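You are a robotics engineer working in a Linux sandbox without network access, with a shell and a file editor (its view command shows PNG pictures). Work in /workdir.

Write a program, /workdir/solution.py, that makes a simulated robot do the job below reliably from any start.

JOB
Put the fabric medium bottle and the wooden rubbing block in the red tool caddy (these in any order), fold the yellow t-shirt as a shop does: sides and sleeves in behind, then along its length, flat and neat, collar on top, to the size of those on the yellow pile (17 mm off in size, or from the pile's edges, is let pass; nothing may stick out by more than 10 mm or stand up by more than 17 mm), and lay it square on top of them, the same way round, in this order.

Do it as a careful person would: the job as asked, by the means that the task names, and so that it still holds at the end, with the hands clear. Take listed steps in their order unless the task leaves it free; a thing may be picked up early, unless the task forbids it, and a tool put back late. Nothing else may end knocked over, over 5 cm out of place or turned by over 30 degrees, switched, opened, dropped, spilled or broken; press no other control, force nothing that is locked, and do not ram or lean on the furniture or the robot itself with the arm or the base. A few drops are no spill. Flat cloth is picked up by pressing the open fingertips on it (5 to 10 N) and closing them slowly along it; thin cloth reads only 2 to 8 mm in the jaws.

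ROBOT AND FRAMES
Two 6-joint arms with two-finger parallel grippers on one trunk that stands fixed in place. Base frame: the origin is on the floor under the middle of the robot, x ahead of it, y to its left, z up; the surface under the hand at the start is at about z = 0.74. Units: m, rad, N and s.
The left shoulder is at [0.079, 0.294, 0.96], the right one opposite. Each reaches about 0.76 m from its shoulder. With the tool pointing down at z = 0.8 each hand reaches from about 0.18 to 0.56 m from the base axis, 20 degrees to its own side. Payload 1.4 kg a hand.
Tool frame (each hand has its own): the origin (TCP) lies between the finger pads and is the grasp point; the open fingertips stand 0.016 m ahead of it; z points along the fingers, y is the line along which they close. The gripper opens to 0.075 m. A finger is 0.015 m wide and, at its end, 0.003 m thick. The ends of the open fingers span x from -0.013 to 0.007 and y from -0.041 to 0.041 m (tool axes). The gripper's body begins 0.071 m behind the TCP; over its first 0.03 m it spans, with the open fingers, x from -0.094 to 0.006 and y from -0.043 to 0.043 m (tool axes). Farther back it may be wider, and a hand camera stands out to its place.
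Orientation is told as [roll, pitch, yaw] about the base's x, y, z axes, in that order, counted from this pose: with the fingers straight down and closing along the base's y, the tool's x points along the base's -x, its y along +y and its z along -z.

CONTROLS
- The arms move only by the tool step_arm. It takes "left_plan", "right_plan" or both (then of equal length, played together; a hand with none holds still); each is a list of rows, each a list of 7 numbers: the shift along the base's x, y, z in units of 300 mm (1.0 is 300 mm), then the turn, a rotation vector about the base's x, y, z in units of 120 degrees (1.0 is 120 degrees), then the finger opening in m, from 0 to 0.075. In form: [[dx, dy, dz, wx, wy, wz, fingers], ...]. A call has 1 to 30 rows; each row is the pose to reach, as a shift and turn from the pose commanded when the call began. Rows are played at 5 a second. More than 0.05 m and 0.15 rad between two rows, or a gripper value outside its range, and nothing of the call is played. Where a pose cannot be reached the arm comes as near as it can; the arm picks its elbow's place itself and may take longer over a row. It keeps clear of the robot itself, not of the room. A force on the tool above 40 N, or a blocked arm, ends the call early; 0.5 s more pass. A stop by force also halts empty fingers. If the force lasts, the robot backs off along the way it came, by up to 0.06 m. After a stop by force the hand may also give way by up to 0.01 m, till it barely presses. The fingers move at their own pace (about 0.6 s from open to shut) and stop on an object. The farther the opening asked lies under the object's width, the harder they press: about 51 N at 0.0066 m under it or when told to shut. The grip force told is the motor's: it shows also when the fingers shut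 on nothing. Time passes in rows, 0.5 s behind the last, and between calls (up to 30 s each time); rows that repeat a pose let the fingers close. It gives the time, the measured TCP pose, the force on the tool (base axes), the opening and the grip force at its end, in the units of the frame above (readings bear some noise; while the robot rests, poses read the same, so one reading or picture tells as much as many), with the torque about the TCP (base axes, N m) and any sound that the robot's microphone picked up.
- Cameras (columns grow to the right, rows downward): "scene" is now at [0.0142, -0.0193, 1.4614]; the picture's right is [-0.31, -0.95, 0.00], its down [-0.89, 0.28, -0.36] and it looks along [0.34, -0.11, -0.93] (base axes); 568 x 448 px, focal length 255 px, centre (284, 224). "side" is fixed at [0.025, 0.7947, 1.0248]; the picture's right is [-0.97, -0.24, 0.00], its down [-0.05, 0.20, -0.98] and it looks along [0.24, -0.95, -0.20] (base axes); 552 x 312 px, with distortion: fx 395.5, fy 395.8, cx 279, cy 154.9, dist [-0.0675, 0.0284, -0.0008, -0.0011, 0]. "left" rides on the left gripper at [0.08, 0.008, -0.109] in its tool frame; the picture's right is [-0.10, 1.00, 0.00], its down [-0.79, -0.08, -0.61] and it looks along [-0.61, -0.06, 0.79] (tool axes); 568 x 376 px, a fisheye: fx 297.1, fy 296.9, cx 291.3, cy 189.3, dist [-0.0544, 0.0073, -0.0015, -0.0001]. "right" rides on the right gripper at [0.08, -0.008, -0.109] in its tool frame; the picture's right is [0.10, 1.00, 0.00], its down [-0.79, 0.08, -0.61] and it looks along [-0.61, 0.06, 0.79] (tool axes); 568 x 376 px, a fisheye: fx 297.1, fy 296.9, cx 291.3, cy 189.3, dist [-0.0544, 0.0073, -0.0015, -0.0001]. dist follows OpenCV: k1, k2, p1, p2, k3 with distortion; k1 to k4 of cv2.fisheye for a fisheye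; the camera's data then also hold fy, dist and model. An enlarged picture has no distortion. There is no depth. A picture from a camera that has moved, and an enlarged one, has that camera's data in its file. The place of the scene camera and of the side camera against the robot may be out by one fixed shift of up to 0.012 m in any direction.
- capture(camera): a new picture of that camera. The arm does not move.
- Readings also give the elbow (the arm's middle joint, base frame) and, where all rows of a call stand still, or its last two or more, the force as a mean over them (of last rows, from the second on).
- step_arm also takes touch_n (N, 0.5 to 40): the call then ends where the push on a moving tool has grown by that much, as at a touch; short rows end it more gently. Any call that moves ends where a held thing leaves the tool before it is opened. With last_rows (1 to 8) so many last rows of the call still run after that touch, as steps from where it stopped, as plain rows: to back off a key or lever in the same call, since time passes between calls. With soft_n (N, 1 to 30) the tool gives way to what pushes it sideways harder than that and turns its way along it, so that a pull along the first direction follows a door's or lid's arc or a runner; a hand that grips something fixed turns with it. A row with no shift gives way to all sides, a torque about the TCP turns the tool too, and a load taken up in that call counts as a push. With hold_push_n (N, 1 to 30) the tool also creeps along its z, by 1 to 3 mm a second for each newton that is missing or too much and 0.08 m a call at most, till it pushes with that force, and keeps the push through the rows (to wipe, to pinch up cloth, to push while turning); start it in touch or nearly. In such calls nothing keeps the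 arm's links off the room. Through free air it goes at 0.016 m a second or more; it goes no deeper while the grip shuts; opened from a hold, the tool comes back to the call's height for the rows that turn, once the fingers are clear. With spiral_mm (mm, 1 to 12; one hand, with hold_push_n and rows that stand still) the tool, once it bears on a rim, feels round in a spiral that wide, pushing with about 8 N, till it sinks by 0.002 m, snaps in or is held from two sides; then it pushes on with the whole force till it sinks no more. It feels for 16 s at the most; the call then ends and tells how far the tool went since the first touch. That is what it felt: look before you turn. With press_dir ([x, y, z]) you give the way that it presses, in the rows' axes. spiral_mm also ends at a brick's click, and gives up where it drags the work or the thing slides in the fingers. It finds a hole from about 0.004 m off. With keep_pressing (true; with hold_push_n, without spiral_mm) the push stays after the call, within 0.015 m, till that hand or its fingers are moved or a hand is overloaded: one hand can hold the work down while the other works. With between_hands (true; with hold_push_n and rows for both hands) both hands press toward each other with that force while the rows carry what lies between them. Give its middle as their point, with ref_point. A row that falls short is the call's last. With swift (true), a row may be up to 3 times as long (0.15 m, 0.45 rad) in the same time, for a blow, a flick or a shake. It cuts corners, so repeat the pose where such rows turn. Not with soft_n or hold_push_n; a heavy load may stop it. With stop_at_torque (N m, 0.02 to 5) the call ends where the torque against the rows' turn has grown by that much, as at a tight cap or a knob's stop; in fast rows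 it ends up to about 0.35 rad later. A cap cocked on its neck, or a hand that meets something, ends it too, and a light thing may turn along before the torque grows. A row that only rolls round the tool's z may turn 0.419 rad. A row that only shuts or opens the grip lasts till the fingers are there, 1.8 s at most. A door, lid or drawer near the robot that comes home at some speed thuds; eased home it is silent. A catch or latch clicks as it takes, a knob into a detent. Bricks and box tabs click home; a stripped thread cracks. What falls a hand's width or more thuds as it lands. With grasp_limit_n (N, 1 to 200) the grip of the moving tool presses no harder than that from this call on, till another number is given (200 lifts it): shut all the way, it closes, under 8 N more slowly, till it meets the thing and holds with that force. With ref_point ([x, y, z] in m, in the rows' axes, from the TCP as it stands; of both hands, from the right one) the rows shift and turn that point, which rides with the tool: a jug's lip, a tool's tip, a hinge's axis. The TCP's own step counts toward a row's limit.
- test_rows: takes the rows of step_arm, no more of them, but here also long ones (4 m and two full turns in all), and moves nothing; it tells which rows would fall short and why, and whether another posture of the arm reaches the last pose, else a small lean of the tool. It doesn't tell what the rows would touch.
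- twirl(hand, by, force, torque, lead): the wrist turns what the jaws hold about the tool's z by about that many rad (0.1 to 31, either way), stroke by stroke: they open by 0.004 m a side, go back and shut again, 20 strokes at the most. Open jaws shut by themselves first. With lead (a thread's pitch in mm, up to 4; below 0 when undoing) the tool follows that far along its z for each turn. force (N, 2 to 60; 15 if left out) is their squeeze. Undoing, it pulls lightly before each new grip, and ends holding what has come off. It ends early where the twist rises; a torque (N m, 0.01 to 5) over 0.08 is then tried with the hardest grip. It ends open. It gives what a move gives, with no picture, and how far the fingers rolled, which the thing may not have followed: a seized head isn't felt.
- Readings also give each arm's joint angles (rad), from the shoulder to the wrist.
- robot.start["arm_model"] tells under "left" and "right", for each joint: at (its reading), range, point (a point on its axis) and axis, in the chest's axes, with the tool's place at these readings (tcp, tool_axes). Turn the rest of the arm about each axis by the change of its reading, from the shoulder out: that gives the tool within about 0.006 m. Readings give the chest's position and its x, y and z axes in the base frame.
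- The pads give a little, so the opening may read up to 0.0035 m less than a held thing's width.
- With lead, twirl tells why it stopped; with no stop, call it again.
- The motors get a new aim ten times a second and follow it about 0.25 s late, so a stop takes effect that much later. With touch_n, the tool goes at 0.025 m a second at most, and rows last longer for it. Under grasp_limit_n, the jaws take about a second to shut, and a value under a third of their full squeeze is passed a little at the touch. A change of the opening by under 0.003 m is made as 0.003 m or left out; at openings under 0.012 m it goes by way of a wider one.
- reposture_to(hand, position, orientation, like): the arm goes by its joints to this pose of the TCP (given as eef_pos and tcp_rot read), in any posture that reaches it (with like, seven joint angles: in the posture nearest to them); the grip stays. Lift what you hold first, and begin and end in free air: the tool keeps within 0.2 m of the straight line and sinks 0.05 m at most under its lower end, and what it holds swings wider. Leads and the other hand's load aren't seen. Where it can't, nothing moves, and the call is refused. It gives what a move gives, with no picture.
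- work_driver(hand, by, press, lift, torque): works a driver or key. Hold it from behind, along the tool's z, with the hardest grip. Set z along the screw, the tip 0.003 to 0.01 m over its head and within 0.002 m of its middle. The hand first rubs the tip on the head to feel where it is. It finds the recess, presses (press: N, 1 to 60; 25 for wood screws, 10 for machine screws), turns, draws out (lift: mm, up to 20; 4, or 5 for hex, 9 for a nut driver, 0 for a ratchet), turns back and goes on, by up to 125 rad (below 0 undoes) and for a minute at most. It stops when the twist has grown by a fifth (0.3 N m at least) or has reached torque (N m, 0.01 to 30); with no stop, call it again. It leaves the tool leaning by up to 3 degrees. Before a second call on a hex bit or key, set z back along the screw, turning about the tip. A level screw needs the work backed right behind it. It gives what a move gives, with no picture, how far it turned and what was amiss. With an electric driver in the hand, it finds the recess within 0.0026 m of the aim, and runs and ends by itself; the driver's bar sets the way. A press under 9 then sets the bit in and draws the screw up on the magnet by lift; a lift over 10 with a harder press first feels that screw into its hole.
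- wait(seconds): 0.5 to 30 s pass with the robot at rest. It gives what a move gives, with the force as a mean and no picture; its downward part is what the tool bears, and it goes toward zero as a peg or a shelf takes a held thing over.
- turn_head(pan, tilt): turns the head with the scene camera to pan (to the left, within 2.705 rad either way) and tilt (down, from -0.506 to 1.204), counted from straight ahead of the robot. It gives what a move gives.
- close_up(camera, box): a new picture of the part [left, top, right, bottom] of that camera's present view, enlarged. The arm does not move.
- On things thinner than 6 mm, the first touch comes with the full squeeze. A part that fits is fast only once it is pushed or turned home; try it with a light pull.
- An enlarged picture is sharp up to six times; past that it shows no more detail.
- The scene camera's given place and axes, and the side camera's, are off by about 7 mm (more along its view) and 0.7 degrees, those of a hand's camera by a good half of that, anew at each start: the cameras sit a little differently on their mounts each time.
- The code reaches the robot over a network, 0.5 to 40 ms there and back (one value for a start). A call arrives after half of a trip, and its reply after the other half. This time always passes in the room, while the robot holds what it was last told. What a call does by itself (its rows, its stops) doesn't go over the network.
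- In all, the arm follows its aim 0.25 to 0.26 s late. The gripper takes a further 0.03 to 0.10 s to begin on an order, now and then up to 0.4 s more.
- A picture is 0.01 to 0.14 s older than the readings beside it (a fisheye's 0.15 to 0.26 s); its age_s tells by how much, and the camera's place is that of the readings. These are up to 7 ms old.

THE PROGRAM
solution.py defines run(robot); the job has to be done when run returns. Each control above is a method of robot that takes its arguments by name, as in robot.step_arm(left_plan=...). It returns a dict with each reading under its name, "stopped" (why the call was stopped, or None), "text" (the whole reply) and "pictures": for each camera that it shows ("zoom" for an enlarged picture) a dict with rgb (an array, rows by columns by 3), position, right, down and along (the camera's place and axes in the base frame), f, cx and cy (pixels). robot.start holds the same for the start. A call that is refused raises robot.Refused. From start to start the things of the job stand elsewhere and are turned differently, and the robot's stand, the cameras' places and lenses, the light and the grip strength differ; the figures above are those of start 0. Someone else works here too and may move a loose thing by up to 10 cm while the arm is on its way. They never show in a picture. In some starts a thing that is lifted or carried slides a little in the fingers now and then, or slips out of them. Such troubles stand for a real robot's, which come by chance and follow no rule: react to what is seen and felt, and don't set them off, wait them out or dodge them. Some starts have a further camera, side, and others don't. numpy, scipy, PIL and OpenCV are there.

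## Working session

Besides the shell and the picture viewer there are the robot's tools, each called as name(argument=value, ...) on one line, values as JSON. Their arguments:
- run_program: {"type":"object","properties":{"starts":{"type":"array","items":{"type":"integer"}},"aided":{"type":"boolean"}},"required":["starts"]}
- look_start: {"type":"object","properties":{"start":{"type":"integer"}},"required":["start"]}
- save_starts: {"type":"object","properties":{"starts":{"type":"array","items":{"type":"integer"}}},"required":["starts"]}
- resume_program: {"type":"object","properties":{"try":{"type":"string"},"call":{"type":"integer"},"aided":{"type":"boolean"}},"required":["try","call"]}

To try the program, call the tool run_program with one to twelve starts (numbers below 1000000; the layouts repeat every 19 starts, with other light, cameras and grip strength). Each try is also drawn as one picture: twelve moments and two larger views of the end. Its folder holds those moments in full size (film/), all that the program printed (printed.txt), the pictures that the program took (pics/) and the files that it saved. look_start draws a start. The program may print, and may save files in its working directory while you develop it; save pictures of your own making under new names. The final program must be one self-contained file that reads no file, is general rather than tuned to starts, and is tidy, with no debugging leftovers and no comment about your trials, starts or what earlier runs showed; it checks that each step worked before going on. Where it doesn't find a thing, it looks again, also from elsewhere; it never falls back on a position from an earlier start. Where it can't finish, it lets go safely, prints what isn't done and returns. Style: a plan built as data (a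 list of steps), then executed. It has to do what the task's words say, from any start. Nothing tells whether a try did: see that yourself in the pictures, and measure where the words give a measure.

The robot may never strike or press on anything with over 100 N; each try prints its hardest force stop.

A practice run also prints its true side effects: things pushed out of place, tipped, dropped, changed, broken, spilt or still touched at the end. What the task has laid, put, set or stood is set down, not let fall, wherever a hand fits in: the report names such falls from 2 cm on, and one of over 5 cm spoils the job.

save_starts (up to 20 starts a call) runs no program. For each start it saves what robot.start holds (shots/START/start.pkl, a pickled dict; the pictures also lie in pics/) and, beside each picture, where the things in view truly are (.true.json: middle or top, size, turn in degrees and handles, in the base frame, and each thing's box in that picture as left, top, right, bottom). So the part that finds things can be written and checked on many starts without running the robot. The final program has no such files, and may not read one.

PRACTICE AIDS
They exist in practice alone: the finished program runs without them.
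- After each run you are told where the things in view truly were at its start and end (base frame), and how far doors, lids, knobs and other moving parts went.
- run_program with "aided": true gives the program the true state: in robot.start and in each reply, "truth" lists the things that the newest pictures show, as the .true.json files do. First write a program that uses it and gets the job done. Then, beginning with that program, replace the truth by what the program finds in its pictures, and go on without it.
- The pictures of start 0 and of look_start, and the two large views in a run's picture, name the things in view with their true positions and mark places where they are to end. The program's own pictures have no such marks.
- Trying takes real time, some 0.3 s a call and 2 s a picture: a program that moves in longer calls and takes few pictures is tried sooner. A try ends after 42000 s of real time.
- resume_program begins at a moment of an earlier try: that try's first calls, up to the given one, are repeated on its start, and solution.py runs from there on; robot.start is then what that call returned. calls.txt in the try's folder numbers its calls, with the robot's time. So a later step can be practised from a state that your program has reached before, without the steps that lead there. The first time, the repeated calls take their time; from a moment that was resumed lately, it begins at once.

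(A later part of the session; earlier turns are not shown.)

```bash
cd /workdir; cat src/e_job.py; cat dev/harness.py
```

```text
# ---------------------------------------------------------------- the job

class Job:
    """The robot, and what is known of the table."""

    def __init__(self, robot):
        self.robot = robot
        self.arms = Arms(robot)
        self.overview = None
        self.scene_error = np.zeros(6)
        self.table_edge = None
        self.shirt = None
        self.pile = None
        self.pile_top = None
        self.pile_home = None
        self.caddy = None
        self.things = {}

    def scene_view(self, picture):
        view = View(picture)
        return view.moved(self.scene_error, view.position)

    def look_round(self):
        self.overview = self.scene_view(self.robot.capture(camera="scene")["pictures"]["scene"])
        return self.overview

    def look(self, box):
        """An enlarged scene picture of a box on the table."""
        corners = [(x, y, z) for x in box[:2] for y in box[2:] for z in (TABLE_Z, TABLE_Z + 0.1)]
        pixels = np.clip(self.overview.project(corners), 0, self.overview.light.shape[::-1]).astype(int)
        reply = self.robot.close_up(camera="scene", box=[*pixels.min(0).tolist(), *pixels.max(0).tolist()])
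        return self.scene_view(reply["pictures"]["zoom"])

    def sight(self, hand, outline):
        """Learns where a hand truly is from how its camera sees a known outline. Returns the camera's view."""
        view = View(self.robot.capture(camera=hand)["pictures"][hand])
        view.position = view.position + self.arms.offset[hand]
        tip = self.arms.measured(hand).tip
        motion, matched = register(view, outline, tip, [0.008, 0.008, 0.006, 0.04, 0.04, 0.04])
        if matched < 120 or np.linalg.norm(motion[:3]) > 0.035:
            return view
        self.arms.set_offset(hand, self.arms.offset[hand] + motion[:3])
        return view.moved(motion, tip)

    def avoid(self, name, points, top):
        box = box_round(points, 0.0)
        self.arms.obstacles[name] = ((box[0], box[2], 0.0), (box[1], box[3], top))

    def set_pile(self, frame, top):
        self.pile, self.pile_top = frame, top
        self.avoid("pile", frame.at(CORNERS * [FOLDED_LENGTH, FOLDED_WIDTH]), top)


def shirt_box(frame):
    return box_round(frame.place(SHIRT_OUTLINE), 0.03)


def see_print(job, near, z):
    """Looks for the print on top of the pile, first near a point, then all over the table. Also returns the view."""
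    for _ in range(3):
        box = box_round(near, 0.19)
        view = job.look(box)
        for oval in find_prints(view, box, z):
            if not is_shirts_print(job, oval) and np.linalg.norm(oval.origin - near) < 0.12:
                return oval, view
        ovals = find_prints(job.look(TABLE_AREA), TABLE_AREA, z)
        near = next((oval.at(-PRINT_ON_PILE) for oval in ovals if not is_shirts_print(job, oval)), near)
    raise Trouble("the pile is not in view")


def is_shirts_print(job, oval):
    return job.shirt is not None and np.linalg.norm(oval.origin - job.shirt.at(PRINT_ON_SHIRT)) < 0.1


def see_pile(job, near):
    """The frame of the top shirt of the pile: the origin in its middle, u toward the collar."""
    oval, view = see_print(job, near, PILE_Z)
    guess = oval.shifted(-PRINT_ON_PILE)
    return (fit_outline(view, guess, PILE_OUTLINE) or [guess])[0]


def survey(job):
    """Finds the shirt, the pile and the table's edge, and brings the cameras and the hands to agree."""
    arms = job.arms
    arms.park(rise=0.0)
    for pan, tilt in ((-0.15, 1.0), (-0.3, 1.1), (0.0, 0.9)):
        job.robot.turn_head(pan=pan, tilt=tilt)
        guess = guess_shirt(job.look_round())
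        view = guess and job.look(shirt_box(guess))
        fit = guess and fit_outline(view, guess, SHIRT_OUTLINE, tilt=0.02)
        if fit:
            break
    else:
        raise Trouble("no flat t-shirt in view")
    shirt, job.scene_error = fit
    outline = chart(view.moved(job.scene_error, view.position), shirt_box(shirt), CLOTH_Z)
    arms.move({"left": [Pose(raised(shirt.at((0.1, 0.15)), 0.88), (-30, 0, 0), 0.045)],
               "right": [Pose(raised(shirt.at((0.28, -0.13)), 0.88), (0, 20, 0), 0.045)]})
    for hand in HANDS:
        job.sight(hand, outline)
    common = np.mean(list(arms.offset.values()), 0) * [1, 1, 0]
    job.scene_error[:3] -= common
    job.shirt = Frame(shirt.origin - common[:2], shirt.angle)
    for hand in HANDS:
        arms.set_offset(hand, arms.offset[hand] - common)
    arms.park(rise=0.0)

    view = job.look_round()
    green = view.patches(view.colour("table"), TABLE_AREA, [TABLE_Z], 0.01, cell=0.002)[0]
    job.table_edge = np.percentile(green[:, 0], 0.2)
    arms.obstacles["wall"] = ((-1, -2, 0), (2, green[:, 1].min() - 0.012, 2))
    others = [patch.mean(0) for patch in cloth_patches(view, TABLE_AREA, [PILE_Z], 0.02, cell=0.003)
              if np.linalg.norm(patch.mean(0) - job.shirt.at(SHIRT_MIDDLE)) > 0.2]
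    job.pile_home = see_pile(job, (others or [job.shirt.origin])[0])
    job.set_pile(job.pile_home, PILE_Z)


# ---------------------------------------------------------------- the caddy

@dataclass(frozen=True)
class Thing:
    """Something to be put away. `place` and `set_yaws` are in the caddy's frame."""
    name: str
    find: object
    size: tuple
    height: float
    grip_height: float
    opening: float
    place: tuple
    set_yaws: tuple


BOTTLE = Thing("bottle", find_bottle, (0.04, 0.04), 0.1, 0.052, 0.075, (-0.05, 0.018), (-10, -30, 10))
BLOCK = Thing("block", find_block, (0.07, 0.042), 0.034, 0.026, 0.064, (0.032, -0.003), (12, 24, 36))
CARRY_HEIGHT = 0.06
CADDY_VIEWPOINT = (-0.05, -0.15)


def in_caddy(job, frame):
    return (abs(job.caddy.local(frame.origin)) < CADDY_SIZE / 2 - 0.015).all()


def look_for(job, thing):
    """Looks for a thing and the caddy, first where they are kept, then all over the table."""
    middle = job.shirt.at(SHIRT_MIDDLE)
    for box in ((job.table_edge - 0.01, middle[0] + 0.17, middle[1] + 0.08, middle[1] + 0.52),
                (job.table_edge - 0.01, middle[0] + 0.35, middle[1] - 0.3, middle[1] + 0.6)):
        view = job.look(box)
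        job.caddy = find_caddy(view, box) or job.caddy
        job.things = {other: other.find(view, box) for other in (BOTTLE, BLOCK)}
        if job.things[thing] and job.caddy:
            job.avoid("caddy", job.caddy.at(CORNERS * CADDY_SIZE), TABLE_Z + CADDY_HEIGHT)
            return job.things[thing]
    return None


def finger_room(job, thing, grip):
    """The least gap between the open fingers, set round `grip`, and whatever stands beside a thing."""
    fingers = grip.at([(0, side * (thing.opening / 2 + 0.003)) for side in (1, -1)])
    others = [(frame, other.size) for other, frame in job.things.items() if frame and other is not thing]
    return min(np.linalg.norm(np.maximum(abs(frame.local(fingers)) - np.divide(size, 2), 0), axis=1).min()
               for frame, size in others + [(job.caddy, CADDY_SIZE)])


def roomiest(job, thing, grip):
    """The grip, shifted sideways so that a finger beside a neighbour goes down the middle of the gap."""
    play = (thing.opening - thing.size[1]) / 2
    return grip.shifted((0, max(np.linspace(-0.005, 0.005, 11), key=lambda aside: min(
        finger_room(job, thing, grip.shifted((0, aside))), play - abs(aside)))))


def hold_pose(thing, point, floor, lean):
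    return Pose(raised(point, TABLE_Z + floor + thing.grip_height) + attitude(lean) @ TCP_TO_TIP, lean, thing.opening)


def grips(job, thing, frame):
    """The left hand's poses for taking a thing and for setting it in the caddy, with one pitch for both."""
    azimuth = heading(frame.origin - SHOULDERS["left"][:2])
    if thing is BOTTLE:
        yaws = sorted(0.7 * azimuth + np.array(sorted(range(-80, 81, 10), key=abs)),
                      key=lambda yaw: -min(finger_room(job, thing, Frame(frame.origin, yaw)), 0.025))
    else:
        yaws = [(frame.angle - azimuth + 70) % 180 + azimuth - 70]
    for yaw, pitch, set_yaw in itertools.product(yaws, sorted(range(-36, 40, 2), key=abs), thing.set_yaws):
        poses = (hold_pose(thing, roomiest(job, thing, Frame(frame.origin, yaw)).origin, 0.0, (yaw, pitch, 0)),
                 hold_pose(thing, job.caddy.at(thing.place), 0.004, (job.caddy.angle + set_yaw, pitch, 0)))
        if all(job.arms.allows("left", pose.tip, pose.lean)[0] for pose in poses):
            return poses
    raise Trouble(f"the {thing.name} is out of reach")


def left_hand_view(job):
    return job.sight("left", job.shirt.place(SHIRT_OUTLINE))


def hover_over(job, thing, frame):
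    """Brings the left hand over a thing, following it if it has been moved. Returns where its camera sees it."""
    for _ in range(3):
        take, _ = grips(job, thing, frame)
        job.arms.move({"left": [replace(take, tip=raised(take.tip, max(TABLE_Z + thing.height + 0.03, 0.825)))]})
        seen = thing.find(left_hand_view(job), box_round(frame.origin, 0.15))
        if seen is None or np.linalg.norm(seen.origin - frame.origin) < 0.025:
            return seen
        frame = seen
    return None


def holds(job, thing):
    return abs(job.arms.width("left") - thing.size[1]) < 0.011


def pick_up(job, thing, take):
    arms = job.arms
    above = take.shifted(0.048 * UP)
    arms.move({"left": [replace(take, tip=raised(take.tip, arms.aim["left"].tip[2])), above]}, 0.03)
    for _ in range(2):
        arms.settle({"left": above}, keep=LEVEL)
    sink = max(arms.measured("left").tip[2] - take.tip[2], 0.04)
    arms.play([{"left": arms.aim["left"].shifted(-sink * UP)}], pace=0.01, touch_n=12)
    if arms.measured("left").tip[2] > take.tip[2] + 0.009:
        return False
    arms.grip(["left"], 0.0, grasp_limit_n=35)
    return holds(job, thing) and arms.move({"left": [take.shifted(CARRY_HEIGHT * UP).opened(0.0)]}, 0.03)


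def set_in_caddy(job, thing, put):
    """Looks at the caddy from beside it, then lowers what the left hand holds onto its floor."""
    arms = job.arms
    above = put.shifted(CARRY_HEIGHT * UP).opened(0.0)
    if not arms.move({"left": [replace(above, tip=raised(job.caddy.at(CADDY_VIEWPOINT), above.tip[2]))]}, 0.03):
        return
    caddy = find_caddy(left_hand_view(job), box_round(job.caddy.origin, 0.25)) or job.caddy
    above = above.shifted(raised(caddy.at(thing.place) - job.caddy.at(thing.place), 0.0))
    if not arms.move({"left": [above.shifted(raised(-0.1 * caddy.axes[1], 0.0)), above]}, 0.03):
        return
    for _ in range(2):
        arms.settle({"left": above})
        arms.play([{"left": arms.aim["left"].shifted(-(CARRY_HEIGHT + 0.012) * UP)}], pace=0.008, touch_n=6)
        if arms.measured("left").tip[2] < put.tip[2] + 0.024 or not holds(job, thing):
            return
        inward = caddy.at(np.multiply(thing.place, (0.6, 0))) - caddy.at(thing.place)
        arms.play([{"left": above}, {"left": (above := above.shifted(raised(inward, 0.0)))}], pace=0.03)


def set_down_and_clear(job, hand, thing):
    """Lowers whatever the hand still holds until it is borne, opens the fingers and parks the hand."""
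    arms = job.arms
    lowest = TABLE_Z + thing.grip_height - 0.024
    if holds(job, thing) and arms.measured(hand).tip[2] > lowest + 0.036:
        arms.play([{hand: replace(arms.aim[hand], tip=raised(arms.aim[hand].tip, lowest))}], pace=0.008, touch_n=6)
    arms.grip([hand], max(0.056, arms.aim[hand].opening), grasp_limit_n=200)
    arms.park([hand], rise=max(0.88 - arms.aim[hand].tip[2], 0.0))


def put_in_caddy(job, thing):
    for _ in range(6):
        frame = look_for(job, thing)
        if frame is None:
            continue
        if in_caddy(job, frame):
            job.avoid(thing.name, frame.at(CORNERS * 0.024), TABLE_Z + thing.height + 0.004)
            return
        frame = hover_over(job, thing, frame)
        if frame:
            take, put = grips(job, thing, frame)
            if pick_up(job, thing, take):
                set_in_caddy(job, thing, put)
        set_down_and_clear(job, "left", thing)
    raise Trouble(f"the {thing.name} is not in the caddy")
"""dev wrapper: logs every call, pickles the job after each step, can resume."""
import sys,os,re,time,pickle,builtins,traceback,shutil,inspect
import numpy as np
sys.path.insert(0,'/workdir')
shutil.copy('/workdir/main.py','main_used.py')
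import main as M
np.set_printoptions(precision=4,suppress=True,linewidth=200)
LOG=open('log.txt','a',buffering=1)
def log(*a): builtins.print(*a,file=LOG)
M.print=log
START=int(re.findall(r'start(\d+)',os.getcwd())[0])
class Spy:
    def __init__(s,robot): s.r=robot; s.Refused=robot.Refused; s.start=robot.start; s.n=0; s.t0=time.time(); s.job=None; s.T={}; s.pend=None; s.note(robot.start)
    def note(s,r):
        for t in r.get('truth') or []:
            n=t['name']
            if 'folded' in n: n='pile' if t['centre'][2]>0.76 else 'pile0'
            s.T[n]=t
    def flush(s):
        if s.pend:
            tag,hs,r=s.pend; s.pend=None; a=s.job.arms
            for h in hs:
                m=a.measured(h)
                log(f"{tag} {h[0].upper()} p={m.tip} e={np.round((m.tip-a.aim[h].tip)*1000).astype(int)} lean={np.round(m.lean).astype(int)} F={r[h+'_wrist_force']} w={r[h+'_width']} g={r[h+'_gripper_force']}")
            extra=[t for t in r['text'].split('\n') if not t.startswith(('clock','left_','right_','chest','head')) and 'joints allow' not in t and not t.startswith('stops so far')]
            if extra or r['stopped']: log('    !',r['stopped'],extra)
    def __getattr__(s,name):
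        f=getattr(s.r,name)
        def g(**kw):
            s.flush()
            r=f(**kw); s.n+=1; s.note(r)
            st=[x.function for x in inspect.stack(0) if x.filename.endswith('main.py') and x.function not in('play','<genexpr>','<dictcomp>')]
            tag=f"#{s.n} t={r.get('clock')} rt={time.time()-s.t0:.0f} {'<'.join(st[:2])}"
            if name=='step_arm':
                hs=[h for h in M.HANDS if h+'_plan' in kw]; s.pend=(tag+f" n={len(kw[hs[0]+'_plan'])}",hs,r)
            elif name=='test_rows':
                if 'fall short' in r['text']: log(tag,'TEST',r['text'][:300])
            else: log(tag,name,kw)
            return r
        return g
def wrap(name):
    f=getattr(M,name)
    def g(*a,**k):
        r=f(*a,**k)
        d=r
        if name=='measure_strip': d=r[:2]
        log('   >',name,d); return r
    setattr(M,name,g)
for n in 'register see_pile find_caddy side_line measure_strip look_for hover_over'.split():
    if hasattr(M,n): wrap(n)
def truth(spy,tag=''):
    for k in('yellow t-shirt','pile','pile0'):
        if k in spy.T: log('TRUTH',tag,k,{a:b for a,b in spy.T[k].items() if a not in('name','box','size','foot_top_z')})
def drive(robot,steps=None,resume=None,after=None):
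    spy=Spy(robot); job=M.Job(spy); spy.job=job
    if resume:
        d=pickle.load(open(resume,'rb')); spy.n=d.pop('n'); job.__dict__.update(d); job.robot=spy; job.arms.robot=spy
    for k,(name,action,*args) in enumerate(M.PLAN):
        if steps is not None and k not in steps: continue
        log('=====',k,name)
        try: action(job,*args)
        except Exception as e:
            spy.flush(); log('FAILED',traceback.format_exc()); print('FAILED at',k,repr(e))
            try:
                job.arms.grip(M.HANDS,0.03); job.arms.park(); job.look((0.17,0.75,-0.5,0.2)); truth(spy)
            except Exception: log(traceback.format_exc())
            return job
        spy.flush(); log('offsets',job.arms.offset); truth(spy,'(last seen)')
        job.robot=job.arms.robot=None
        pickle.dump(dict(job.__dict__,n=spy.n),open(f'state{k}.pkl','wb')); job.robot=job.arms.robot=spy
        log('saved',k,'at call',spy.n)
        if after: after(k,job,spy)
    return job
```

```bash
cd /workdir; cat src/b_view.py src/c_find.py
```

```text
# ---------------------------------------------------------------- pictures

# Each colour is a test on log(red / green) and log(green / blue), balanced on the green table top.
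TABLE_COLOUR = (-0.28, 0.28)
COLOURS = {
    "table": lambda red, yellow: (red < -0.11) & (yellow > 0.08) & (yellow < 0.55),
    "cool": lambda red, yellow: (red < -0.08) & (yellow < 0.55),
    "cloth": lambda red, yellow: (red > -0.1) & (yellow > 0.54) & (yellow - red > 0.42),
    "orange": lambda red, yellow: (red > 0.3) & (yellow > 0.45),
    "print": lambda red, yellow: (red < 0.12) & (yellow < 0.28),
    "caddy": lambda red, yellow: (red > 0.55) & (yellow > -0.05) & (yellow < 0.55),
    "cap": lambda red, yellow: (red > 0.22) & (yellow < -0.04),
    "wood": lambda red, yellow: (red > 0.04) & (red < 0.55) & (yellow > 0.24) & (yellow < 0.66) & (abs(yellow - red - 0.26) < 0.26),
}


class View:
    """A picture with its camera."""

    def __init__(self, picture):
        self.position = np.array(picture["position"], float)
        self.axes = np.array([picture[name] for name in ("right", "down", "along")], float)
        self.focal = np.array([picture["f"], picture.get("fy", picture["f"])], float)
        self.centre = np.array([picture["cx"], picture["cy"]], float)
        self.fisheye = picture["dist"] if picture.get("model") == "fisheye" else None
        logs = np.log(cv2.GaussianBlur(np.asarray(picture["rgb"], np.float32), (0, 0), 0.9) + 4)
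        self.light = logs.mean(2)
        self.redness = logs[..., 0] - logs[..., 1]
        self.yellowness = logs[..., 1] - logs[..., 2]
        table = self.colour("table")
        if table.mean() > 0.02:
            self.redness += TABLE_COLOUR[0] - np.median(self.redness[table])
            self.yellowness += TABLE_COLOUR[1] - np.median(self.yellowness[table])
        overexposed = logs[..., 0] > np.log(252)
        self.redness[overexposed] = np.maximum(self.redness[overexposed], 0.1)

    def moved(self, motion, about):
        """The same picture, its camera shifted by motion[:3] and turned about a point by motion[3:]."""
        turn = Rotation.from_rotvec(motion[3:]).as_matrix()
        view = copy.copy(self)
        view.position = about + turn @ (self.position - about) + motion[:3]
        view.axes = self.axes @ turn.T
        return view

    def _lens(self, angle):
        return angle * (1 + sum(k * angle ** (2 * i + 2) for i, k in enumerate(self.fisheye)))

    def project(self, points):
        seen = (np.asarray(points, float) - self.position) @ self.axes.T
        if self.fisheye is None:
            return self.centre + self.focal * seen[..., :2] / np.maximum(seen[..., 2:], 1e-4)
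        radius = np.linalg.norm(seen[..., :2], axis=-1, keepdims=True) + 1e-12
        angle = np.minimum(np.arctan2(radius, seen[..., 2:]), 1.6)
        return self.centre + self.focal * seen[..., :2] / radius * self._lens(angle)

    def ground(self, pixels, z):
        """Where the rays of some pixels meet the level z."""
        rays = (pixels - self.centre) / self.focal
        if self.fisheye is None:
            rays = raised(rays, 1.0)
        else:
            radius = np.linalg.norm(rays, axis=-1, keepdims=True) + 1e-12
            angles = np.linspace(0, 1.6, 400)
            angle = np.interp(radius, self._lens(angles), angles)
            rays = np.concatenate([rays / radius * np.sin(angle), np.cos(angle)], -1)
        rays = rays @ self.axes
        return self.position[:2] + rays[..., :2] * (z - self.position[2]) / np.minimum(rays[..., 2:], -1e-3)

    def sample(self, image, points):
        """What an image of this view holds at some points in space."""
        columns, rows = self.project(points).astype(int).T
        return image.take(np.ravel_multi_index((rows, columns), image.shape, mode="clip"))

    def colour(self, name):
        """The pixels of one of the COLOURS."""
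        return COLOURS[name](self.redness, self.yellowness) & (self.light > np.log(24))

    def patches(self, mask, box, heights, least_area, cell=0.001):
        """Connected sets of plane points that show on the mask at all the heights, the largest first."""
        grid = np.stack(np.meshgrid(np.arange(box[0], box[1], cell), np.arange(box[2], box[3], cell),
                                    indexing="ij"), -1)
        mask = mask.astype(np.float32)
        hit = np.ones(grid.shape[:2], bool)
        for z in heights:
            pixels = (self.project(raised(grid, z)) - 0.5).astype(np.float32)
            hit &= cv2.remap(mask, pixels[..., 0], pixels[..., 1], cv2.INTER_LINEAR) > 0.5
        hit = ndimage.binary_opening(ndimage.binary_fill_holes(hit), iterations=2)
        labels, _ = ndimage.label(hit)
        areas = np.bincount(labels.ravel())[1:] * cell ** 2
        return [grid[labels == k + 1] for k in np.argsort(-areas) if areas[k] >= least_area]

    def cloth_edges(self):
        """Sub-pixel points where the yellow cloth meets the green table or the blue print."""
        yellow = ndimage.binary_erosion(self.colour("cloth") & (self.light > np.log(45)), iterations=2)
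        if not yellow.any():
            return np.zeros((0, 2))
        warmth = self.redness + self.yellowness
        level = warmth - np.median(warmth[yellow]) + 0.5
        cool = ndimage.binary_erosion(self.colour("cool"))
        near = ndimage.maximum_filter(yellow, 13) & ndimage.maximum_filter(cool, 13)
        here, found = level[:-1, :-1], []
        for step, there in (((1, 0), level[:-1, 1:]), ((0, 1), level[1:, :-1])):
            rows, columns = np.nonzero((here * there < 0) & near[:-1, :-1])
            part = here[rows, columns] / (here[rows, columns] - there[rows, columns])
            found.append(np.stack([columns, rows], -1) + 0.5 + np.outer(part, step))
        return np.concatenate(found)


def register(view, outline, about, spread):
    """The motion of a camera that lays an outline (points in space) on the cloth edges that it shows.

    spread says how far the camera may be off, for each of the six parts of the motion. Also
    returns the number of edge pixels that then lie on the outline.
    """
    edges = view.cloth_edges()
    level = outline[:, 2].mean()
    gaps, _ = cKDTree(outline[:, :2]).query(view.ground(edges, level))
    edges = edges[gaps < 0.05][::2]
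    motion = np.zeros(6)
    if len(edges) < 20:
        return motion, 0
    _, neighbours = cKDTree(outline).query(outline, 7)
    runs = outline[neighbours] - outline[neighbours].mean(1, keepdims=True)
    tangents = 0.001 * np.linalg.eigh(runs.transpose(0, 2, 1) @ runs)[1][..., -1]
    prior = 1 / np.square(spread)
    for slack in (20, 14, 10, 7, 5, 3.5, 2.5, 2, 2):
        now = view.moved(motion, about)
        pixels = now.project(outline)
        gaps, nearest = cKDTree(pixels).query(edges)
        points, pixels = outline[nearest], pixels[nearest]
        along = now.project(points + tangents[nearest]) - pixels
        normals = along[:, ::-1] * [1, -1] / (np.linalg.norm(along, axis=1, keepdims=True) + 1e-9)
        misses = ((edges - pixels) * normals).sum(1)
        slopes = np.stack([((view.moved(motion + nudge, about).project(points) - pixels) * normals).sum(1) / 1e-4
                           for nudge in np.eye(6) * 1e-4], 1)
        noise = np.hypot(3.0, 0.008 * slopes[:, 2])
        weights = (noise * (1 + (np.maximum(abs(misses), gaps - 4) / slack) ** 2)) ** -2
        motion += np.linalg.solve(slopes.T @ (slopes * weights[:, None]) + np.diag(prior),
                                  slopes.T @ (weights * misses) - prior * motion)
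    return motion, 2 * int(((abs(misses) < 2.5) & (gaps < 6)).sum())


def chart(view, box, z):
    """The cloth edges that a view shows inside a box, as points at height z."""
    points = view.ground(view.cloth_edges(), z)
    inside = (points > box[::2]).all(1) & (points < box[1::2]).all(1)
    _, firsts = np.unique(np.round(points[inside] / 0.0015), axis=0, return_index=True)
    return raised(points[inside][firsts], z)


# ---------------------------------------------------------------- finding things

# The left half of the flat shirt: u from the hem to the collar, v from the middle line.
HALF_SHIRT = np.array([(0, 0), (0, 0.1665), (0.2605, 0.1665), (0.2463, 0.2037), (0.336, 0.26), (0.345, 0.255),
                       (0.398, 0.1645), (0.4263, 0.0943), (0.4364, 0.0683), (0.4496, 0.0544),
                       (0.438, 0.035), (0.434, 0)])
SHIRT_OUTLINE = raised(trace(np.vstack([HALF_SHIRT * [1, -1], HALF_SHIRT[-2::-1]])), CLOTH_Z)
SHIRT_MIDDLE, PRINT_ON_SHIRT = np.array([0.227, 0.0]), np.array([0.276, 0.017])

# A shirt of the pile, from its middle: the rim that shows from the robot, and the oval of its print.
FOLDED_LENGTH, FOLDED_WIDTH = 0.227, 0.184
PRINT_ON_PILE, PRINT_RADII = np.array([-0.057, 0.017]), np.array([0.0355, 0.057])
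CIRCLE = unit(np.arange(0, 360, 2)).T
PILE_RIM = trace([(-0.09, -0.087), (-0.07, -0.09), (-0.01, -0.094), (0.087, -0.091), (0.0914, -0.085), (0.099, -0.058),
                  (0.109, -0.044), (0.102, -0.025), (0.0974, 0.002), (0.102, 0.035), (0.1095, 0.053), (0.103, 0.06)])
PILE_OUTLINE = np.vstack([raised(PILE_RIM, PILE_Z - 0.009), raised(PRINT_ON_PILE + CIRCLE * PRINT_RADII, PILE_Z - 0.002)])

CADDY_SIZE, CADDY_HEIGHT = np.array([0.19, 0.13]), 0.04


def cloth_patches(view, box, heights, least_area, cell=0.001):
    cloth = view.colour("cloth") | view.colour("orange")
    if not cloth.any():
        return []
    lit = view.light > np.percentile(view.light[cloth], 75) - 1.0
    return view.patches(ndimage.binary_closing(cloth & lit, iterations=2), box, heights, least_area, cell)


def guess_shirt(view):
    """A rough frame for the flat shirt: the origin in the middle of the hem, u toward the collar."""
    patches = cloth_patches(view, TABLE_AREA, [CLOTH_Z], 0.12, cell=0.003)
    if not patches:
        return None
    edges = cKDTree(chart(view, box_round(patches[0], 0.02), CLOTH_Z))
    frames = [Frame(patches[0].mean(0), angle).shifted(-SHIRT_MIDDLE) for angle in range(-180, 180, 4)]
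    return min(frames, key=lambda frame: np.minimum(edges.query(frame.place(SHIRT_OUTLINE[::4]))[0], 0.03).mean())


def fit_outline(view, guess, outline, tilt=1e-4):
    """The frame in which an outline lies on the cloth, and the error in the camera's height and tilt that it shows."""
    motion, matched = register(view, guess.place(outline), view.position, [0.03, 0.03, tilt, tilt, tilt, 0.1])
    if matched < 200:
        return None
    turn, foot = -np.degrees(motion[5]), view.position[:2]
    frame = Frame(Frame(foot, turn).at(guess.origin - foot - motion[:2]), guess.angle + turn)
    return frame, motion * [0, 0, 1, 1, 1, 0]


def find_prints(view, box, z):
    """The frames of the blue ovals on the shirts' chests: u toward the collar, the long axis along v."""
    cloth = view.colour("cloth") | view.colour("orange")
    for oval in view.patches(ndimage.binary_closing(view.colour("print"), iterations=2), box, [z], 0.004):
        spreads, axes = np.linalg.eigh(np.cov(oval.T))
        frame = Frame(oval.mean(0), (heading(axes[:, 0]) + 90) % 180 - 90)
        around = raised(frame.at(CIRCLE * (PRINT_RADII + 0.008)), z)
        if 4 * np.sqrt(spreads[1]) < 0.15 and view.sample(cloth, around).mean() > 0.7:
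            yield frame


def find_caddy(view, box):
    for patch in view.patches(ndimage.binary_closing(view.colour("caddy"), iterations=3), box,
                              [TABLE_Z + 0.008, TABLE_Z + CADDY_HEIGHT - 0.002], 0.008, cell=0.002):
        frame, *size = rectangle(patch)
        if np.abs(size - CADDY_SIZE).max() < 0.028:
            return frame
    return None


def find_bottle(view, box):
    """The frame of the standing bottle, found by its cap, the brightest pink patch."""
    caps = [patch for patch in view.patches(view.colour("cap"), box, [TABLE_Z + 0.094, TABLE_Z + 0.1], 0.00015)
            if rectangle(patch)[1] < 0.04]
    caps.sort(key=lambda patch: view.sample(view.light, raised(patch, TABLE_Z + 0.1)).mean())
    return Frame(caps[-1].mean(0), 0.0) if caps else None


def find_block(view, box):
    """The frame of the block, u along its length."""
    wood = ndimage.binary_closing(view.colour("wood") & ~view.colour("cloth"), iterations=2)
    for patch in view.patches(wood, box, [TABLE_Z + 0.024, TABLE_Z + 0.034], 0.0015):
        frame, length, width = rectangle(patch)
        if 0.05 < length < 0.09 and 0.028 < width < 0.058:
            return frame
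    return None
```

```bash
cd /workdir; ls runs | tail -30; ls dev; cat dev/lg.sh; cat dev/dry.py; nproc; free -g
```

```text
015_start10
015_start105
015_start29
015_start48
015_start67
015_start86
016_start10
016_start17
016_start18
016_start2
016_start4
016_start9
017_start10
017_start17
017_start18
017_start2
017_start4
017_start9
018_start1
018_start11
018_start12
018_start13
018_start14
018_start15
018_start16
018_start17
018_start33
018_start36
018_start4
018_start8
__pycache__
an1.py
an10.py
an11.py
an12.py
an13.py
an14.py
an15.py
an16.py
an17.py
an2.py
an20.py
an3.py
an4.py
an5.py
an6.py
an7.py
an8.py
an9.py
build.sh
cam.py
dry.py
grid.py
harness.py
kin.py
kin0.py
kv.py
lg.sh
lib.py
m_a.png
m_b.png
mock.py
mont.py
see.py
sheet.py
src_old
t.png
zo.py
#!/bin/sh
# lg.sh RUN START FROMSTEP [TOSTEP]
awk -v a=$3 -v b=${4:-99} '/^=====/{k=$2} k>=a&&k<=b' /workdir/runs/$1_start$2/log.txt | grep -v "None ..stops so far\|^saved\|^  File\|^    [a-z^]\|Traceback\|TRUTH.*pile0" | sed -e 's/rt=[0-9]* //' -e 's/array//g' -e 's/t=None //' -e "s/ {'camera.*//" -e 's/\[".*//' -e 's/  */ /g' | cut -c1-${W:-150}
"""kinematic dry run of the cloth steps with vision stubbed"""
import sys,pickle,time; sys.path[:0]=['/workdir/dev','/workdir']
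import numpy as np, main as M
from main import *
np.set_printoptions(precision=3,suppress=True,linewidth=190)
LAY={0:(.193,-.14,.338,-.506,10),2:(.293,-.29,.425,-.682,3),3:(.193,-.19,.321,-.572,14),4:(.343,-.14,.444,-.469,-2),7:(.293,-.19,.44,-.583,-4),
 9:(.343,-.19,.50,-.606,2),10:(.243,-.19,.368,-.542,-5),17:(.193,-.24,.324,-.644,5),18:(.193,-.09,.404,-.485,-1),8:(.293,-.24,.407,-.636,6),99:(.293,-.29,.47,-.70,-12)}
V='-v' in sys.argv
class Mock:
    class Refused(Exception): pass
    def __init__(s):
        s.start=pickle.load(open('/workdir/shots/0/start.pkl','rb')); s.st=dict(s.start,stopped=None,text=''); s.t=0; s.reset()
    def reset(s): s.stat=dict(slackL=9,slackR=9,gap=9,room=9); s.jump=0
    def pose(s,h):
        turn=Rotation.from_euler('xyz',s.st[h+'_tcp_rot']).as_matrix()@FINGERS_DOWN
        return np.array(s.st[h+'_eef_pos'])+turn@TCP_TO_TIP,turn
    def test_rows(s,**k): return {'text':'every row is in reach'}
    def step_arm(s,**kw):
        hs=[h for h in HANDS if h+'_plan' in kw]; base={h:(np.array(s.st[h+'_eef_pos']),Rotation.from_euler('xyz',s.st[h+'_tcp_rot'])) for h in hs}
        n=len(kw[hs[0]+'_plan'])
        for i in range(n):
            for h in hs:
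                r=kw[h+'_plan'][i]; p=base[h][0]+np.array(r[:3])*.3; R=Rotation.from_rotvec(np.array(r[3:6])*np.radians(120))*base[h][1]
                if 'hold_push_n' not in kw: assert np.linalg.norm(p-s.st[h+'_eef_pos'])<.05,(h,i,np.linalg.norm(p-s.st[h+'_eef_pos']))
                s.st[h+'_eef_pos']=p; s.st[h+'_tcp_rot']=R.as_euler('xyz'); s.st[h+'_width']=max(r[6],.003)
                if 'hold_push_n' in kw: s.st[h+'_eef_pos']=p+(.7455-s.pose(h)[0][2])*UP
            sh={h:arm_shape(h,s.pose(h)[0],s.pose(h)[1][None]) for h in HANDS}
            gap=(np.linalg.norm(sh['left'][0][0][:,None]-sh['right'][0][0],axis=2)-ARM_ROOM-ARM_ROOM[:,None]).min()
            room=min((np.linalg.norm((q:=sh[h][0][0][-len(HAND_PARTS):])-np.clip(q,lo,hi),axis=1)-PART_ROOM).min() for h in HANDS for nm,(lo,hi) in job.arms.obstacles.items() if nm!='pile')
            for k,v in dict(slackL=sh['left'][1][0],slackR=sh['right'][1][0],gap=gap,room=room).items(): s.stat[k]=min(s.stat[k],round(float(v),3))
            if V and (i%3==2 or i==n-1 or min(sh[h][1][0] for h in hs)<.005):
                job.arms.reading=s.st; print('   ',*[f"{h[0]} {job.arms.measured(h).tip} {job.arms.measured(h).lean.round()}" for h in hs],round(gap,3),[round(float(sh[h][1][0]),3) for h in hs])
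        if 'hold_push_n' in kw:
            for h in hs: s.st[h+'_eef_pos']=s.st[h+'_eef_pos']-.006*UP*0
        s.t+=n*.2+.5; return dict(s.st)
for k in [int(a) for a in sys.argv[1:] if a[0]!='-'] or LAY:
    x0,yc,px,py,pa=LAY[k]; m=Mock(); job=Job(m); job.arms.park(rise=0)
    job.shirt=Frame(np.array([x0,yc]),0.); job.table_edge=x0-.045; job.pile_home=Frame(np.array([px,py]),pa); job.set_pile(job.pile_home,PILE_Z)
    job.arms.obstacles['wall']=((-1,-2,0),(2,yc-.562,2)); job.avoid('caddy',np.array([x0+.155,yc+.385])+CORNERS*CADDY_SIZE,.78)
    job.avoid('bottle',np.array([x0+.105,yc+.403])+CORNERS*.024,.844)
    job.sight=lambda *a:None
    M.locate_shirt=lambda job,g,o:(g,None); M.measure_strip=lambda job:(job.shirt.shifted((.45,0)),.184,None); M.see_pile=lambda job,near:job.pile
    M.see_print=lambda job,near,z:(job.pile,None)
    print('==',k,LAY[k])
    for name,action,*a in PLAN[3:]:
        m.reset(); t0=m.t; c0=time.process_time()
        if V: print(name)
        try: action(job,*a)
        except Trouble as e: print('  TROUBLE',name,e); break
        print(f'  {action.__name__:15s} t={m.t-t0:.0f} cpu={time.process_time()-c0:.1f}',m.stat,*([job.pile] if 'pile' in action.__name__ else [job.arms.aim[h].tip for h in HANDS]+[job.arms.aim[h].lean.round() for h in HANDS] if 'take' in action.__name__ else []))
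2
               total        used        free      shared  buff/cache   available
Mem:               3           0           3           0           0           3
Swap:              0           0           0
```

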